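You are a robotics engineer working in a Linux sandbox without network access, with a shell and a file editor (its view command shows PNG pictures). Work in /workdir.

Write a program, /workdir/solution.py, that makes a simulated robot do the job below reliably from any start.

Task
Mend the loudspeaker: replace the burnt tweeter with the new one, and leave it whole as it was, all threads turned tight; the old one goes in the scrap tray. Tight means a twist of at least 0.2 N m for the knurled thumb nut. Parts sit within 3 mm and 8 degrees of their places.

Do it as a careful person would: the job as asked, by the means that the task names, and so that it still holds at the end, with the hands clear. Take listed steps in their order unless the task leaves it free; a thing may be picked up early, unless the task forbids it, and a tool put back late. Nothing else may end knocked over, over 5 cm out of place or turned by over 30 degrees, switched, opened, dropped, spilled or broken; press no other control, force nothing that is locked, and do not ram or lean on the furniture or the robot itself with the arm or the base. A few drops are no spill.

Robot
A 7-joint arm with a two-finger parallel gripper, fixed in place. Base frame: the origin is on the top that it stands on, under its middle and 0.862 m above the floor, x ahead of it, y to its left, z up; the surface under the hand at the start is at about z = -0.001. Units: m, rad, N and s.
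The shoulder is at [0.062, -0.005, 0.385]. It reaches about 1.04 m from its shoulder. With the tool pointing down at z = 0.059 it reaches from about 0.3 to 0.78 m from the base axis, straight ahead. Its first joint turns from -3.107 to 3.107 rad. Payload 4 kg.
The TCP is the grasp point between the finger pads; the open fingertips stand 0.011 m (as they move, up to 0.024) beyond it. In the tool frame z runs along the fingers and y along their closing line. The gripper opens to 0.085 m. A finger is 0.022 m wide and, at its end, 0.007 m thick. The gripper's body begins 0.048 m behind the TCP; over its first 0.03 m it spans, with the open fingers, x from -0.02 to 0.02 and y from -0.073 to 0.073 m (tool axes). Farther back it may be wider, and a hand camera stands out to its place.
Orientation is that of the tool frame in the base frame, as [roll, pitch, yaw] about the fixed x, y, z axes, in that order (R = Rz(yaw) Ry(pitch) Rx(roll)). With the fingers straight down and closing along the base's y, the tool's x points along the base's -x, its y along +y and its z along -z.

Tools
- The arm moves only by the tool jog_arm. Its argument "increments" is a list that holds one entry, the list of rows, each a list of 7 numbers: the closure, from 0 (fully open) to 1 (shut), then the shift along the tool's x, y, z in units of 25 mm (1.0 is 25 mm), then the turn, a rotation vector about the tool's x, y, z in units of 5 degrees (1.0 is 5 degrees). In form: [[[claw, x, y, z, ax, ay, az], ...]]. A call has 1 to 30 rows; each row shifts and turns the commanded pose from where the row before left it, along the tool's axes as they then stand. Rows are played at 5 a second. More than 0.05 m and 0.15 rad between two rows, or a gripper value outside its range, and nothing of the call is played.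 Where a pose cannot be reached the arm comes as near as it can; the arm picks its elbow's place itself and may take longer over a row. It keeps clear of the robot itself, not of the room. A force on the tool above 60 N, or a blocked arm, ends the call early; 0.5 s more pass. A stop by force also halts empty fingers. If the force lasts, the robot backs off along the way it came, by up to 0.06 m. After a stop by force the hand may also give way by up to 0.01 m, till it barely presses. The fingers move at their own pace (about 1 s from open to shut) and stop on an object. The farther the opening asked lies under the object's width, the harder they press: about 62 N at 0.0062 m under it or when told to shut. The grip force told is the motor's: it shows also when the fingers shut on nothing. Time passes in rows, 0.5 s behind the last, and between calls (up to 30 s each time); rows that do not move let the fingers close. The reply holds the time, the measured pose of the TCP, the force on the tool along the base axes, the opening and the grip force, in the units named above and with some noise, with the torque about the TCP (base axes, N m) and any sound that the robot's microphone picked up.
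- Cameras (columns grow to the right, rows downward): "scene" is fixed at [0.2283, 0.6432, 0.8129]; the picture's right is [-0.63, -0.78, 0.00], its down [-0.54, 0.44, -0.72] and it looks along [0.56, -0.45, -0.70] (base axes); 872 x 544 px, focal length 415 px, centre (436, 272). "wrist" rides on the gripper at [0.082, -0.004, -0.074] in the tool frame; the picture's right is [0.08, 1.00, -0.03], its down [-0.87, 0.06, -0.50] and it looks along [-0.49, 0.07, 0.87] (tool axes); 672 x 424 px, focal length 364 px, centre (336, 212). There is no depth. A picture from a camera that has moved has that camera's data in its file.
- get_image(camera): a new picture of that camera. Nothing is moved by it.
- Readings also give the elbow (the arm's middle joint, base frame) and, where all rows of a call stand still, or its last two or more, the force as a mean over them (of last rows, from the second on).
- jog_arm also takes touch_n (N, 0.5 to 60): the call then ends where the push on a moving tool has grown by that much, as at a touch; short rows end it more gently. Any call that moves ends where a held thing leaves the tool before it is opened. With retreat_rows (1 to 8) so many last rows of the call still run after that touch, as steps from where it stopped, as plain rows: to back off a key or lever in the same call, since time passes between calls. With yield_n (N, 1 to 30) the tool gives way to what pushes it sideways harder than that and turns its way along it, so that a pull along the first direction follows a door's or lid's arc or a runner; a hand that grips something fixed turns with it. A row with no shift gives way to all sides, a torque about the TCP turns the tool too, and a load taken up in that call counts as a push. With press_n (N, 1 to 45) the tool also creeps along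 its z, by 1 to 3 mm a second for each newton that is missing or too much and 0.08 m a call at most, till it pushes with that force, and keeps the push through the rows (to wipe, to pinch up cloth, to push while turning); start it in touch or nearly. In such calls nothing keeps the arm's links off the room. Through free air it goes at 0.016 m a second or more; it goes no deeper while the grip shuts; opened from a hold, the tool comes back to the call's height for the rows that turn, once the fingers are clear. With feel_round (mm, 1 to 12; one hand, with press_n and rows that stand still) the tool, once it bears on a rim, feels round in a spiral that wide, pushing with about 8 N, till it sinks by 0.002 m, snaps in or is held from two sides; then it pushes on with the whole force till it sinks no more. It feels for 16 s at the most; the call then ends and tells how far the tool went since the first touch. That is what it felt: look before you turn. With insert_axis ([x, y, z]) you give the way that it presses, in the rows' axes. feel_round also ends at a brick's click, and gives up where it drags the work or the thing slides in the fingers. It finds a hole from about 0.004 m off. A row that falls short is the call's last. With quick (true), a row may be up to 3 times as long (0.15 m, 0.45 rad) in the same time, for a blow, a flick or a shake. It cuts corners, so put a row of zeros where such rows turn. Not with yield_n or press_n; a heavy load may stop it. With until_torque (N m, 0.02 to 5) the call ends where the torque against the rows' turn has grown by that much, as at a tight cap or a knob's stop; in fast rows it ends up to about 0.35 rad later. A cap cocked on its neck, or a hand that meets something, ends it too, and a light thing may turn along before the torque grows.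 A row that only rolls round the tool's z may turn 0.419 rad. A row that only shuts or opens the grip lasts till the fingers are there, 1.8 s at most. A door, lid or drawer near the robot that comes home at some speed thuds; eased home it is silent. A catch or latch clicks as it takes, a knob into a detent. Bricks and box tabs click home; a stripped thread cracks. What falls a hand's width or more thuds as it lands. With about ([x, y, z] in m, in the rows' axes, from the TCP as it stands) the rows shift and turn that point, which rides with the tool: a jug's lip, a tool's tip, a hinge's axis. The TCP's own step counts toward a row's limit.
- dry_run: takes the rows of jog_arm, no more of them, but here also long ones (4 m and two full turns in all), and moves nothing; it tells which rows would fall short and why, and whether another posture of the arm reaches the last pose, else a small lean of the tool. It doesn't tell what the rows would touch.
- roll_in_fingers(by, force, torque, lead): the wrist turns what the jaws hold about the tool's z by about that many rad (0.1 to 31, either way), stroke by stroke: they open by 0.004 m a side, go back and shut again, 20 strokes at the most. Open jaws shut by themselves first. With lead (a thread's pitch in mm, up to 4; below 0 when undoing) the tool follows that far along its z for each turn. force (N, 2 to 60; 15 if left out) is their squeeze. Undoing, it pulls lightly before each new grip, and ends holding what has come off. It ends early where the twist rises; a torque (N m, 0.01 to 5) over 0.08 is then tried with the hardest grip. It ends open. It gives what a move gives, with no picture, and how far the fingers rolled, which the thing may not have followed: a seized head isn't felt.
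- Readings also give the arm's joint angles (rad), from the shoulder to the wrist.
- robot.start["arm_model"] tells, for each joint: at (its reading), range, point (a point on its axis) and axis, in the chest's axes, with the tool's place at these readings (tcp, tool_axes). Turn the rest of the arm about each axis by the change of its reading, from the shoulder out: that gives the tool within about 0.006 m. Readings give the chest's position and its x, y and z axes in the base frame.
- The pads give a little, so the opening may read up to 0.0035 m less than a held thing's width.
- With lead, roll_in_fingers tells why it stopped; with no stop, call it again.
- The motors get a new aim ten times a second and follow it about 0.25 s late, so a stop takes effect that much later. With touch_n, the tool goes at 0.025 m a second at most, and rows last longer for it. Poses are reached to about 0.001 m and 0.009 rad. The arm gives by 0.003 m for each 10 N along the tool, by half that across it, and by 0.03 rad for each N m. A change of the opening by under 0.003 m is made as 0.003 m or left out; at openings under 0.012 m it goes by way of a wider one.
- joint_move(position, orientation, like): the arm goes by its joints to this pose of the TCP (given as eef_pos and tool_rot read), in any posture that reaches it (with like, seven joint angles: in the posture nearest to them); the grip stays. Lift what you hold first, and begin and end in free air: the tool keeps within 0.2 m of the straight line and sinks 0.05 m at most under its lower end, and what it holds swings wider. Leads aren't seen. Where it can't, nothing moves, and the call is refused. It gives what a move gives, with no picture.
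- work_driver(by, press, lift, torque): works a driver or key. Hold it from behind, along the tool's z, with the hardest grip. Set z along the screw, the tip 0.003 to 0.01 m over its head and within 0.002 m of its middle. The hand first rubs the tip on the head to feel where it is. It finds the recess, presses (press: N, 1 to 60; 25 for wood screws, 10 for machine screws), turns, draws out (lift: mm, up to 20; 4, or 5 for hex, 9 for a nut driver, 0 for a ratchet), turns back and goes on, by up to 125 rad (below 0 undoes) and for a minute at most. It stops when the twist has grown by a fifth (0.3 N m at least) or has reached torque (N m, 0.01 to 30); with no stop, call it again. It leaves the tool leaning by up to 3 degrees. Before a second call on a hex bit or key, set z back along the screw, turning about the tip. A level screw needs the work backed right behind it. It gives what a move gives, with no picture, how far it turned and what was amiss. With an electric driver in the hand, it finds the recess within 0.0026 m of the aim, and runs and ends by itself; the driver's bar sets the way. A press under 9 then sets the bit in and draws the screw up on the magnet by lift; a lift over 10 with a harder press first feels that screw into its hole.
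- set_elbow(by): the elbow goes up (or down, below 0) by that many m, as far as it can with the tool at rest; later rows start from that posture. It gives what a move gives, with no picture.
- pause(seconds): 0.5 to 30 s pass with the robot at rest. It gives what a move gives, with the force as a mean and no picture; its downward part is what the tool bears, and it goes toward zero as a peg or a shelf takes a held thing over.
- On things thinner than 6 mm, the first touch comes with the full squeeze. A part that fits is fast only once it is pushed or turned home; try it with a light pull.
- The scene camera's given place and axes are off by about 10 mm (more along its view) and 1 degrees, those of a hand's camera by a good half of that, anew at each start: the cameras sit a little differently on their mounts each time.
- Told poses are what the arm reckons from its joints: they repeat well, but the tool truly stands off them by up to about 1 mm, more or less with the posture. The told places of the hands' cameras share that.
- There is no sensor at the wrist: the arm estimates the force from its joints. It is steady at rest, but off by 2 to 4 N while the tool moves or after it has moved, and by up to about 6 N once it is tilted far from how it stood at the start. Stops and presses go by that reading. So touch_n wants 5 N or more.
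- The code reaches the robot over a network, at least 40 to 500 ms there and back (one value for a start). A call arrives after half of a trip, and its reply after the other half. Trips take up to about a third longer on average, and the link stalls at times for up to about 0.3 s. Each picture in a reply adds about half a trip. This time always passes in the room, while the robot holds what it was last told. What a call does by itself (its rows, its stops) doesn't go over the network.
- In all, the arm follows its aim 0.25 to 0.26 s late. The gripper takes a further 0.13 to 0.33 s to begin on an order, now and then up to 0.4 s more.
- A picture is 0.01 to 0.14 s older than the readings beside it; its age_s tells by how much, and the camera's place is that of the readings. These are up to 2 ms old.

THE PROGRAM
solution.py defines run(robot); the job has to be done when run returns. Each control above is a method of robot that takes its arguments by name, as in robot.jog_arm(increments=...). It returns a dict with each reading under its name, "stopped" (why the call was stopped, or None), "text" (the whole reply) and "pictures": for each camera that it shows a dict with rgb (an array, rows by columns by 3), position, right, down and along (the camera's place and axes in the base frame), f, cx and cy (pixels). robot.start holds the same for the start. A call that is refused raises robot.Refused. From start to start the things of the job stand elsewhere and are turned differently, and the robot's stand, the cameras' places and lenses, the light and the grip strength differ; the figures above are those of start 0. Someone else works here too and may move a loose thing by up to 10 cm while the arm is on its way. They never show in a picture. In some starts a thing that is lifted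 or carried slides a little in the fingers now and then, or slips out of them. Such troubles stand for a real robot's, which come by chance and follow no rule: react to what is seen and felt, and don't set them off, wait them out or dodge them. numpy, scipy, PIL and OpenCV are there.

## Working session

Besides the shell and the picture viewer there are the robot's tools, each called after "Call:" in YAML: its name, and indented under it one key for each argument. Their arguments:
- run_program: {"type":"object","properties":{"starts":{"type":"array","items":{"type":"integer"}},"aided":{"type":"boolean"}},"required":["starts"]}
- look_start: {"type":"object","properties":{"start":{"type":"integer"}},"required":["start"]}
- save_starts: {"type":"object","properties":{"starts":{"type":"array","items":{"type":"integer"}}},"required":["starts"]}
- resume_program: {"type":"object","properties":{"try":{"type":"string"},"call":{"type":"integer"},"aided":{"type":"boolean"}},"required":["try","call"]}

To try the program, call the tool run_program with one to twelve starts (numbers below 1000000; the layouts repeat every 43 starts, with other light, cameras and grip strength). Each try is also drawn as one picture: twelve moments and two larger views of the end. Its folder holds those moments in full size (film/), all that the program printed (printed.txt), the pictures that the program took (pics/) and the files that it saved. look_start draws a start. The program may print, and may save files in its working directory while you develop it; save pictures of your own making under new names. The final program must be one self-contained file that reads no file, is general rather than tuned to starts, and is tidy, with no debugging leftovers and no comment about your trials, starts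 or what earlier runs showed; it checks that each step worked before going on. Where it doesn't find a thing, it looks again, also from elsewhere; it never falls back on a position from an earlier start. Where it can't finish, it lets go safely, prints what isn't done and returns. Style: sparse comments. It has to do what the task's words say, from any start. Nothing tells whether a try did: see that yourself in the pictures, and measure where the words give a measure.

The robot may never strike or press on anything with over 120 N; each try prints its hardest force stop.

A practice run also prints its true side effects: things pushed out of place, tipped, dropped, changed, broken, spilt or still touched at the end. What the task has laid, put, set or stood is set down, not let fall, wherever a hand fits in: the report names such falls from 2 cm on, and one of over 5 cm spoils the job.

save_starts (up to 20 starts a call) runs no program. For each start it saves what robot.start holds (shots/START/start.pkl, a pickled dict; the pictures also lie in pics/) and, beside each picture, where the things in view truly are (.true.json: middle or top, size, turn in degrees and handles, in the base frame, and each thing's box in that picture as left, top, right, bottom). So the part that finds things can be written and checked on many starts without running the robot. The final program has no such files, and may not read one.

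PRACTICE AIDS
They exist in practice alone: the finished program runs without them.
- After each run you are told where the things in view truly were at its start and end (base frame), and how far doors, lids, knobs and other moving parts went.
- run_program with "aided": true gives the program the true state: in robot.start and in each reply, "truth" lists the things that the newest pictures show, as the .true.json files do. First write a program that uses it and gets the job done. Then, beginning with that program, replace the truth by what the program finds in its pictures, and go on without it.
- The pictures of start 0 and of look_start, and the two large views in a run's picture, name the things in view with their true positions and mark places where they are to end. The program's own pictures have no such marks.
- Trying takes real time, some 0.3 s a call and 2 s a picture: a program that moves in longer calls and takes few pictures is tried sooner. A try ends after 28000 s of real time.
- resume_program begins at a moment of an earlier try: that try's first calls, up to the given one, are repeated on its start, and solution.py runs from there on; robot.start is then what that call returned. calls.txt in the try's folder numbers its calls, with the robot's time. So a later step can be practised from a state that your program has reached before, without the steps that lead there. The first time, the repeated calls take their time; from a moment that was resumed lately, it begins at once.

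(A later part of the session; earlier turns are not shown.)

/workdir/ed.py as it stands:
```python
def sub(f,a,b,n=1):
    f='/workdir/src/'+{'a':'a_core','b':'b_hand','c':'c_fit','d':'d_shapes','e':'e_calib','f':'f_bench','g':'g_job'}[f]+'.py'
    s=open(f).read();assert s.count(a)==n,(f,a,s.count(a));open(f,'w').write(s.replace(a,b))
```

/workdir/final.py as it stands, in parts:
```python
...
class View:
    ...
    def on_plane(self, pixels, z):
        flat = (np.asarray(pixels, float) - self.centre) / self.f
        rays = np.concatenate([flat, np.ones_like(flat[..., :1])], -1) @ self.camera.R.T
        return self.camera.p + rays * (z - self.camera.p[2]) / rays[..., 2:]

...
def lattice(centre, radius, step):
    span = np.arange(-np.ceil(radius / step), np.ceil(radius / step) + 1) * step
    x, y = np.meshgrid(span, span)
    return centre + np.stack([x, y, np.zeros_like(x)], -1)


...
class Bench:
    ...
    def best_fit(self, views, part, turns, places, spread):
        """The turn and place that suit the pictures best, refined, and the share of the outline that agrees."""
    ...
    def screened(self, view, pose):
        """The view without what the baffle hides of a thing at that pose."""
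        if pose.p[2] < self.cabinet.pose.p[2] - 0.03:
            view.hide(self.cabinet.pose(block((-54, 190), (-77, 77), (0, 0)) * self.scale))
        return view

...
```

```bash
cd /workdir && sed -n 860,1280p final.py
```

```text
    def bare_board(self):
        """A grid of places round the cabinet, rated 1 for bare board, 0 if unknown, and far lower if taken."""
        places = lattice(self.on_cabinet(68, 0, -110).p, 0.36, 0.003)
        bare = np.zeros(places.shape[:2], bool)
        for lookout in self.ends()[:2]:
            view = self.look(lookout, 0.32)
            view.hide(self.cabinet.hull(self.scale))
            pixels = view.project(places)
            ratio = np.log((view.sample(cv2.GaussianBlur(view.rgb, (0, 0), 1.5), pixels) + 1) / self.board_colour)
            plain = np.linalg.norm(view.sample(view.slope, pixels), axis=-1) < 0.9
            bare |= view.sees(pixels) & plain & (np.ptp(ratio, axis=-1) < 0.3) & (np.abs(ratio.mean(-1)) < 0.7)
        taken = np.any([thing.beside(places, self.scale) < 0.004 for thing in self.others(self.bracket)], 0)
        return places, np.float32(bare - 50 * taken)


SWEEP = 2.5
TIGHT, FIRM = 0.22, 0.45
# A nut's bottom stands this many mm over the baffle when tight and when just free, some THREAD rad apart.
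NUT_SEATED, NUT_LOOSE, THREAD = 12.3, 15.4, 36
FREE_RUN = 26


class Repair(Bench):
    def __init__(self, robot):
        super().__init__(robot)
        self.turned = [THREAD, THREAD]
        self.spots = None
        self.idle = []

    def grasp(self, part, lean=0.0):
        """The tool's pose on a part whose x axis lies along the pads."""
        dip = 0.011 * abs(np.sin(lean))
        height = max(part.tips * self.scale[2], part.ledge * self.scale[2] + dip + 0.0008)
        facing = rot([0, -lean, 0]) @ rot_z(np.pi) @ DOWN
        return Pose(UP * height - facing[:, 2] * fingertip(part.width * self.scale[0]), facing)

    def opening(self, part, play=0.014):
        return min(part.width * self.scale[0] + play, 0.085)

    def awkwardness(self, tool, points, obstacles):
        hand = self.hand
        cost = 0.02 * abs(hand.twist(tool)) + 5 * max(abs(hand.twist(tool)) - 2.2, 0) + max(0.2 - hand.bend(tool), 0)
        cost += 300 * sum(max(0.012 - hand.slack(pose), 0) for pose in (tool, tool.at_height(self.clear)))
        places = tool(points)
        margin = np.where(points[:, 2] > -0.02, 0.005, 0.015)
        gaps = [places[:, 2] - self.board, *(thing.distance(places, self.scale) for thing in obstacles)]
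        return cost + 200 * sum(max(np.max(margin - gap), 0) for gap in gaps)

    def stance(self, part, pose, grip):
        """The handiest way round to hold the part at this pose: its cost, and the turn about the part's axis."""
        headings = np.arange(0, 2 * np.pi, 0.1) if part.round else [0]
        obstacles = self.others(part)
        if self.tray.beside(pose.p, self.scale) < 0:
            obstacles.remove(self.tray)
        points = hand_points(self.opening(part))
        turns = [Pose(R=rot_z(heading)) for heading in headings]
        options = [(self.awkwardness(pose * turn * grip, points, obstacles), turn) for turn in turns]
        return min(options, key=lambda option: option[0])

    def plan_grip(self, part, target):
        """The grip that leans least, of those that suit both ends of the way: its cost, and the grip."""
        best = (np.inf, None)
        for lean in sorted(np.arange(-0.6, 0.61, 0.05), key=abs):
            for heading in [0] if part.round else [0, np.pi]:
                cost = abs(lean) * (1 if part in (self.old, self.new) else 10)
                if cost < best[0]:
                    grip = Pose(R=rot_z(heading)) * self.grasp(part, lean)
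                    cost += sum(self.stance(part, pose, grip)[0] for pose in (part.pose, target))
                    best = min(best, (cost, grip), key=lambda option: option[0])
        return best

    def creep(self, target, within, force):
        """Goes down toward the target by touch; True if it came within that height of it."""
        for touch in (force, 10, 10):
            height = self.hand.tool.p[2]
            self.hand.go(target, step=0.002, touch_n=touch)
            if self.hand.tool.p[2] - target.p[2] < within:
                return True
            if height - self.hand.tool.p[2] < 0.001:
                break
        return False

    def close_on(self, part, tool):
        hand = self.hand
        hand.jaws(self.opening(part))
        hand.ease(tool.moved(0.024 * UP))
        if not self.creep(tool, 0.002, 8):
            raise Trouble(f"the fingers met something at the {part.name}")
        hand.jaws(0)
        if not self.holding(part):
            raise Trouble(f"the fingers missed the {part.name}")

    def find_again(self, part):
        self.follow_cabinet(self.look(self.cabinet.pose.p, 0.2))
        self.search(part, [part.pose.p, *sorted(self.ends(), key=lambda place: norm(place - part.pose.p))])

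    def pick(self, part, target):
        """Lifts the part, unless it is found at target() already."""
        confirmed = None
        for _ in range(4):
            grip = self.plan_grip(part, target())[1]
            turn = self.stance(part, part.pose, grip)[1]
            self.hand.claw = 0.3 if part.round and self.cabinet.beside(part.pose.p, self.scale) > 0 else 0.0
            self.travel((part.pose * turn * grip).moved(0.045 * UP))
            pose = self.track(self.snap(), part, part.pose) or confirmed
            if pose:
                part.pose = pose
                if norm(pose.p - target().p) > 0.0025 or pose.tilt > 0.05:
                    self.close_on(part, pose * turn * grip)
                    self.lift(part, pose * turn)
                return
            place = part.pose.p
            self.find_again(part)
            confirmed = part.pose if norm(part.pose.p - place) < 0.003 else None
        raise Trouble(f"the {part.name} does not stay in place")

    def lift(self, part, frame):
        hand = self.hand
        offset = hand.tool.inv()(frame.p)
        self.grip = Pose(hand.tool(offset * [1, 0, 1]), frame.R).inv() * hand.tool
        if not hand.go(hand.aim.moved(0.026 * UP), step=0.004, touch_n=12) or not self.holding(part):
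            raise Trouble(f"the {part.name} did not come up")
        self.held = part

    def put(self, target, rim):
        """Sets the held part down at target(), which lies by so many mm under a rim that it has to pass."""
        hand, part = self.hand, self.held
        fitted = self.cabinet.beside(target().p, self.scale) < 0
        for _ in range(4):
            grip = self.grip
            turn = self.stance(part, target(), grip)[1]
            self.travel((target() * turn * grip).moved(max(0.032, 0.018 + rim / 1000) * UP))
            view = self.snap()
            if self.grip is grip and not (fitted and self.follow_cabinet(view)):
                break
        else:
            raise Trouble(f"the {part.name} could not be lined up")
        tool = target() * turn * grip
        leeway = max(0.003, rim / 3000) if fitted and rim else max(0.005, rim / 1500)
        hand.ease(tool.moved((rim * self.scale[2] + 0.006) * UP))
        if not self.creep(tool.moved(-0.007 * UP), 0.007 + leeway, 5) and fitted and rim and self.holding(part):
            hand.feel_round()
        if hand.tool.p[2] - tool.p[2] > leeway or not self.holding(part):
            raise Trouble(f"the {part.name} did not go down into place")
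        part.pose = Pose([*(hand.tool * grip.inv()).p[:2], target().p[2]], target().R)

    def let_go(self):
        hand, part = self.hand, self.held
        hand.jaws(self.opening(part))
        self.held = None
        hand.go(hand.aim.moved(0.045 * UP), step=0.01)
        pose = self.track(self.snap(), part, part.pose)
        if not pose or norm((pose.p - part.pose.p)[:2]) > 0.004:
            raise Trouble(f"the {part.name} is not where it was set down")

    def carry(self, part, target, rim=0):
        if not self.held:
            self.pick(part, target)
        if self.held:
            self.put(target, rim)
            self.let_go()

    def back_off(self):
        hand = self.hand
        if not (self.held and self.holding(self.held)):
            self.held = None
            hand.jaws(min(hand.width + 0.01, 0.085))
        hand.go(hand.aim.at_height(max(hand.aim.p[2], self.clear)), step=0.01)

    def put_back(self):
        """Sets down what is held where it was taken from, and leaves the hand clear."""
        hand = self.hand
        self.back_off()
        if self.held:
            part, self.held = self.held, None
            tool = part.pose * self.stance(part, part.pose, self.grip)[1] * self.grip
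            hand.go(tool.at_height(hand.aim.p[2]))
            hand.go(tool.moved(-0.005 * UP), step=0.003, touch_n=6)
            self.back_off()

    def persist(self, action, *arguments):
        for recover in (self.back_off, self.back_off, self.put_back) * 3:
            try:
                return action(*arguments)
            except Trouble:
                recover()
        return action(*arguments)

    def on_stud(self, index):
        """Where a nut sits on its stud, by how far it has been turned on."""
        height = np.interp(self.turned[index], (0, THREAD), (NUT_LOOSE, NUT_SEATED))
        return self.studs[index].pose.moved(UP * height * self.scale[2])

    def at_nut(self, index, twist):
        place = self.on_stud(index).p + self.grasp(self.nuts[index]).p
        return Pose(place, self.hand.facing(place, twist))

    def take_nut(self, index, near):
        """Grips a nut on its stud, the fingers clear of the tweeter and the wrist near that twist."""
        for _ in range(3):
            across = self.cabinet.pose.yaw + np.pi / 2 - self.hand.bearing(self.on_stud(index).p)
            twist = near + wrap(across - near, np.pi)
            self.hand.claw = 0.3
            self.travel(self.at_nut(index, twist).moved(0.04 * UP))
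            if not self.follow_cabinet(self.snap()):
                self.nuts[index].pose = self.on_stud(index)
                return self.close_on(self.nuts[index], self.at_nut(index, twist))
        raise Trouble("the loudspeaker does not stay in place")

    def wind_back(self, index, twist):
        hand = self.hand
        hand.jaws(self.opening(self.nuts[index], 0.007))
        hand.go(self.at_nut(index, hand.twist()))
        hand.roll(hand.twist() - twist)

    def pinch(self, index):
        self.hand.jaws(0)
        if not self.holding(self.nuts[index]):
            raise Trouble("the thumb nut is not between the fingers")

    def turn_nut(self, index, angle, **options):
        twist = self.hand.twist()
        free = self.hand.roll(angle, **options)
        self.turned[index] = max(self.turned[index] + twist - self.hand.twist(), 0.1)
        self.nuts[index].pose = self.on_stud(index)
        return free

    def leave_nut(self, index):
        hand = self.hand
        hand.jaws(self.opening(self.nuts[index], 0.007))
        hand.go(hand.aim.moved(0.03 * UP), step=0.015)
        hand.roll(hand.twist())
        hand.raise_elbow()

    def comes_free(self):
        """Tries the gripped nut with a light pull."""
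        hand = self.hand
        start, height = hand.aim, hand.tool.p[2]
        hand.go(start.moved(0.0035 * UP), step=0.002)
        hand.rest()
        rise = hand.tool.p[2] - height
        hand.go(start)
        return rise > 0.0015

    def loosen(self, index):
        """Starts the gripped nut, pressing down on it if the cabinet turns along."""
        for sink in (0, 0.003, 0.002):
            self.turn_nut(index, -0.12, sink=sink)
            if not self.turned_along(index):
                return
        raise Lost("a thumb nut is stuck")

    def unscrew(self, index):
        hand, nut = self.hand, self.nuts[index]
        self.take_nut(index, -0.8)
        self.loosen(index)
        for _ in range(14):
            self.turn_nut(index, hand.twist() - SWEEP)
            if self.turned[index] < 1 and self.comes_free():
                self.turned[index] = 0
                return self.lift(nut, hand.tool * self.grasp(nut).inv())
            self.wind_back(index, -SWEEP)
            self.pinch(index)
        raise Trouble("a thumb nut does not come off")

    def take_nut_off(self, index):
        if self.turned[index]:
            self.unscrew(index)
        self.carry(self.nuts[index], lambda: self.on_cabinet(52, 55 - 110 * index, 0))

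    def bracket_spots(self):
        """Places on the board for the bracket, the best first."""
        places, rating = self.bare_board()
        grip = self.plan_grip(self.bracket, self.bracket.pose)[1]
        options = []
        for yaw in self.cabinet.pose.yaw + np.arange(0, 2 * np.pi, np.pi / 12):
            reach = np.abs(lattice(0, 0.09, 0.003) @ rot_z(yaw))[..., :2] - self.bracket.half * self.scale[0]
            footprint = (reach.max(-1) < 0.006).astype(np.float32)
            cover = cv2.filter2D(rating, -1, footprint / footprint.sum(), borderType=cv2.BORDER_CONSTANT)
            for row, column in 3 * np.argwhere(cover[::3, ::3] > 0.62):
                cost = 20 * (1 - cover[row, column]) + norm(places[row, column] - self.cabinet.pose.p)
                options.append((cost, Pose(places[row, column], rot_z(yaw))))
        options.sort(key=lambda option: option[0])
        while options:
            best = (np.inf, None)
            for cost, pose in options:
                if cost < best[0]:
                    total = cost + 3 * self.stance(self.bracket, pose, grip)[0]
                    best = min(best, (total, pose), key=lambda option: option[0])
            yield best[1]
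            options = [(cost, pose) for cost, pose in options if norm(pose.p - best[1].p) > 0.02]

    def take_bracket_off(self):
        if not self.held:
            self.spots = self.bracket_spots()
        spot = next(self.spots, None)
        if not spot:
            raise Trouble("there is no room to lay the bracket down")
        self.carry(self.bracket, lambda: spot)

    def tray_spot(self):
        """The middle of the tray, or a place nearer its sides if the hand gets there more easily."""
        room = np.maximum(self.tray.half - 38, 0)
        best = (np.inf, None)
        for x, y, _ in sorted(lattice(0, 1, 1).reshape(-1, 3), key=norm):
            if best[0] > 1:
                spot = self.tray.pose * Pose(self.scale * [x * room[0], y * room[1], 4 - self.old.bottom])
                best = min(best, (self.plan_grip(self.old, spot)[0], spot), key=lambda option: option[0])
        return best[1]

    def scrap_old(self):
        self.find_tray()
        spot = self.tray_spot()
        self.carry(self.old, lambda: spot, 20)
        self.find_tray()
        if self.tray.beside(self.old.pose.p, self.scale) > -0.02:
            raise Trouble("the burnt tweeter is not in the tray")

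    def fit_new(self):
        self.carry(self.new, lambda: self.on_cabinet(0, 0, 0), 14)

    def fit_bracket(self):
        self.carry(self.bracket, self.bracket_seat, 20)

    def start_nut(self, index):
        """Puts a nut on its stud and runs it down, well short of its seat."""
        hand = self.hand
        if not self.turned[index]:
            self.carry(self.nuts[index], lambda: self.on_stud(index), 8)
        self.take_nut(index, 0.8)
        for _ in range(9):
            if hand.twist() < -1:
                self.wind_back(index, SWEEP)
                self.pinch(index)
            angle = min(hand.twist() + SWEEP, FREE_RUN - self.turned[index])
            if not self.turn_nut(index, angle, sink=0.0008, until_torque=0.5) or self.turned[index] > FREE_RUN - 1:
                break
        self.leave_nut(index)

    def idle_torque(self):
        """What the wrist reads, on average, while the open fingers turn."""
        for _ in range(5):
            self.hand.roll(0.08)
            self.idle.append(self.hand.torque[2])
        return np.mean(self.idle)

    def tighten(self, index):
        """Turns a nut on by feel, for a stroke at most; gives how much speaks for its being tight, from 0 to 2."""
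        hand = self.hand
        self.take_nut(index, 0.8)
        self.wind_back(index, SWEEP)
        idle = self.idle_torque()
        self.pinch(index)
        readings, bearing = [], 0
        for step in range(60):
            loaded = step < 3 or max(readings[-4:]) > 0.2
            turned = self.turn_nut(index, 0.08 if loaded else 0.3)
            readings.append(hand.torque[2] - idle)
            # A light cabinet turns with a tight nut.
            dragged = loaded and self.turned_along(index)
            # Where the pads slip on the knurl, the twist comes in waves.
            twist = np.percentile(readings[-10:], 70) if step > 3 else 0.0
            bearing += twist >= TIGHT
            if dragged or twist > FIRM or bearing > 15 or not turned or hand.twist() < 0.2 - SWEEP:
                break
        self.leave_nut(index)
        return 2 if dragged else int(twist >= TIGHT)

    def tighten_nuts(self):
        """The bracket rocks on the tweeter, so the nuts are drawn up in turns."""
        proofs, index = [0, 0], 0
        for _ in range(24):
            tight = self.persist(self.tighten, index)
            proofs[index] = min(proofs[index] + tight, proofs[1 - index] + 1) if tight else 0
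            if min(proofs) >= 2:
                return
            if proofs[1 - index] <= proofs[index]:
                index = 1 - index
        raise Trouble("the thumb nuts do not come tight")

    def inspect(self):
        for twist in (0, 1.2, -1.2):
            view = self.look(self.cabinet.pose.p, 0.2, twist)
            if self.follow_cabinet(view):
                continue
            whole = self.looks_right(view, self.new, self.cabinet.pose)
            view.hide(self.new.hull(self.scale * 0.85))
            for part, seat in zip((*self.nuts, self.bracket), (self.on_stud(0), self.on_stud(1), self.bracket_seat())):
                whole = whole and self.track(view, part, seat)
                view.hide(part.hull(self.scale, seat))
            if whole:
                return self.hand.go(self.hand.aim.moved(0.06 * UP))
        raise Trouble("the loudspeaker does not look whole")


def run(robot):
    job = Repair(robot)
    steps = [
        ("finding the loudspeaker", job.persist, job.find_cabinet),
        ("finding the new tweeter", job.persist, job.find_new),
        ("finding the scrap tray", job.persist, job.find_tray),
        ("taking the first thumb nut off", job.persist, job.take_nut_off, 0),
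        ("taking the second thumb nut off", job.persist, job.take_nut_off, 1),
        ("taking the bracket off", job.persist, job.take_bracket_off),
        ("putting the burnt tweeter in the tray", job.persist, job.scrap_old),
        ("fitting the new tweeter", job.persist, job.fit_new),
        ("fitting the bracket", job.persist, job.fit_bracket),
        ("fitting the first thumb nut", job.persist, job.start_nut, 0),
        ("fitting the second thumb nut", job.persist, job.start_nut, 1),
        ("tightening the thumb nuts", job.tighten_nuts),
        ("the last check", job.inspect),
    ]
    for number, (_, step, *arguments) in enumerate(steps):
        try:
            step(*arguments)
        except (Trouble, Lost, robot.Refused) as trouble:
            job.put_back()
            print(f"Stopped: {trouble}. Not done: {', '.join(name for name, *_ in steps[number:])}.")
            return
    print("The new tweeter is fitted, the thumb nuts are tight, and the burnt tweeter is in the tray.")
```

```bash
cd /workdir && grep -n "on_plane" -r src lab.py dbg.py; python3 - <<'E'
from ed import sub
sub('a','''    def on_plane(self, pixels, z):
        flat = (np.asarray(pixels, float) - self.centre) / self.f
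        rays = np.concatenate([flat, np.ones_like(flat[..., :1])], -1) @ self.camera.R.T
        return self.camera.p + rays * (z - self.camera.p[2]) / rays[..., 2:]

''','')
sub('f','''        pose, agreement = self.best_fit([self.screened(view, guess)], part, turns, lattice(guess.p, 0.008, 0.001), spread)
''','''        places = lattice(guess.p, 0.008, 0.001)
        pose, agreement = self.best_fit([self.screened(view, guess)], part, turns, places, spread)
''')
sub('f','''            contours, _ = cv2.findContours((redness > level).astype(np.uint8), cv2.RETR_EXTERNAL, cv2.CHAIN_APPROX_SIMPLE)
''','''            contours, _ = cv2.findContours(np.uint8(redness > level), cv2.RETR_EXTERNAL, cv2.CHAIN_APPROX_SIMPLE)
''')
E
python3 build.py && cp final.py solution.py && python3 -c "import solution" && grep -n -i "truth\|open(\|log(\|pickle" solution.py; cat sm.py; ls runs | tail -15
```

```text
src/a_core.py:98:    def on_plane(self, pixels, z):
1276 lines; long: []
827:        redness = np.log(colour[..., 0] / colour[..., 1]) * seen
865:            ratio = np.log((view.sample(cv2.GaussianBlur(view.rgb, (0, 0), 1.5), pixels) + 1) / self.board_colour)
import sys,re,glob
for d in sorted(glob.glob(f'runs/{sys.argv[1]}_start*'),key=lambda s:int(s.split('start')[1])):
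    n=0;t=0;ev=[];puts=[];tw=[];pulls=[];step='';qs={};gf=0;j3=j7=0
    for l in open(d+'/log.txt'):
        l=l.strip();m=re.match(r'(\d+) (\S+)',l)
        if m:
            n=int(m[1])
            if m[2]!='PIC':
                t=float(m[2]);g=re.search(r' w \S+ (\S+)',l);gf=max(gf,float(g[1]))
            if 'left the tool' in l: ev.append(f'{n}:SLIP')
            if 'heard' in l: ev.append(f'{n}:'+re.search(r"heard': '([^']*)",l)[1])
            if 'feel_' in l: ev.append(f'{n}:feel'+('' if 'sank' in l else 'X'))
            if ' join ' in l: ev.append(f'{n}:UNWIND')
            g=re.search(r'j3/7 (\S+) (\S+)',l)
            if g and n>8: j3=max(j3,abs(float(g[1])));j7=max(j7,abs(float(g[2])))
            if 'out of reach' in l: ev.append(f'{n}:reach')
        elif l.startswith('STEP'): step=l[5:]
        elif re.match('TROUBLE|SLID',l): ev.append(f'{n}:'+l.replace('TROUBLE the ','')[:44])
        elif l.startswith('put'): puts.append('%.1f'%float(l.split(',')[-1][:-1]))
        elif l.startswith('twist'): a=l.split();tw.append('%s:%.0f/%s'%(a[1],float(a[2]),'D' if 'True' in l else '?' if ',' in a[-1] else '%.0f'%(100*float(a[-1]))))
        elif l.startswith('pull'): a=l.split();pulls.append('%.1f'%(float(a[2])*1000))
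        elif l.startswith('track'):
            q=float(re.search(r' q (\S+)',l)[1])
            if q<.75: ev.append(f'{n}:{l[6:11]}q{q}')
    print(f"== {d.split('start')[1]} {t:.0f}s {n}c F{gf:.0f} j{j3:.1f}/{j7:.1f} [{step[:25] if 'last' not in step else 'end'}] put",*puts,'| pull',*pulls,'| tw',*tw[-7:])
    if ev: print('   ','; '.join(ev)[:700])
022_start39
022_start40
022_start41
022_start42
023_start38
024_start43
024_start46
024_start50
024_start57
024_start66
024_start67
024_start74
024_start77
024_start81
024_start84
```

```bash
cd /workdir && cmp final.py solution.py && echo same && wc -l solution.py && ls runs | tail -3
```

```text
same
1276 solution.py
024_start77
024_start81
024_start84
```

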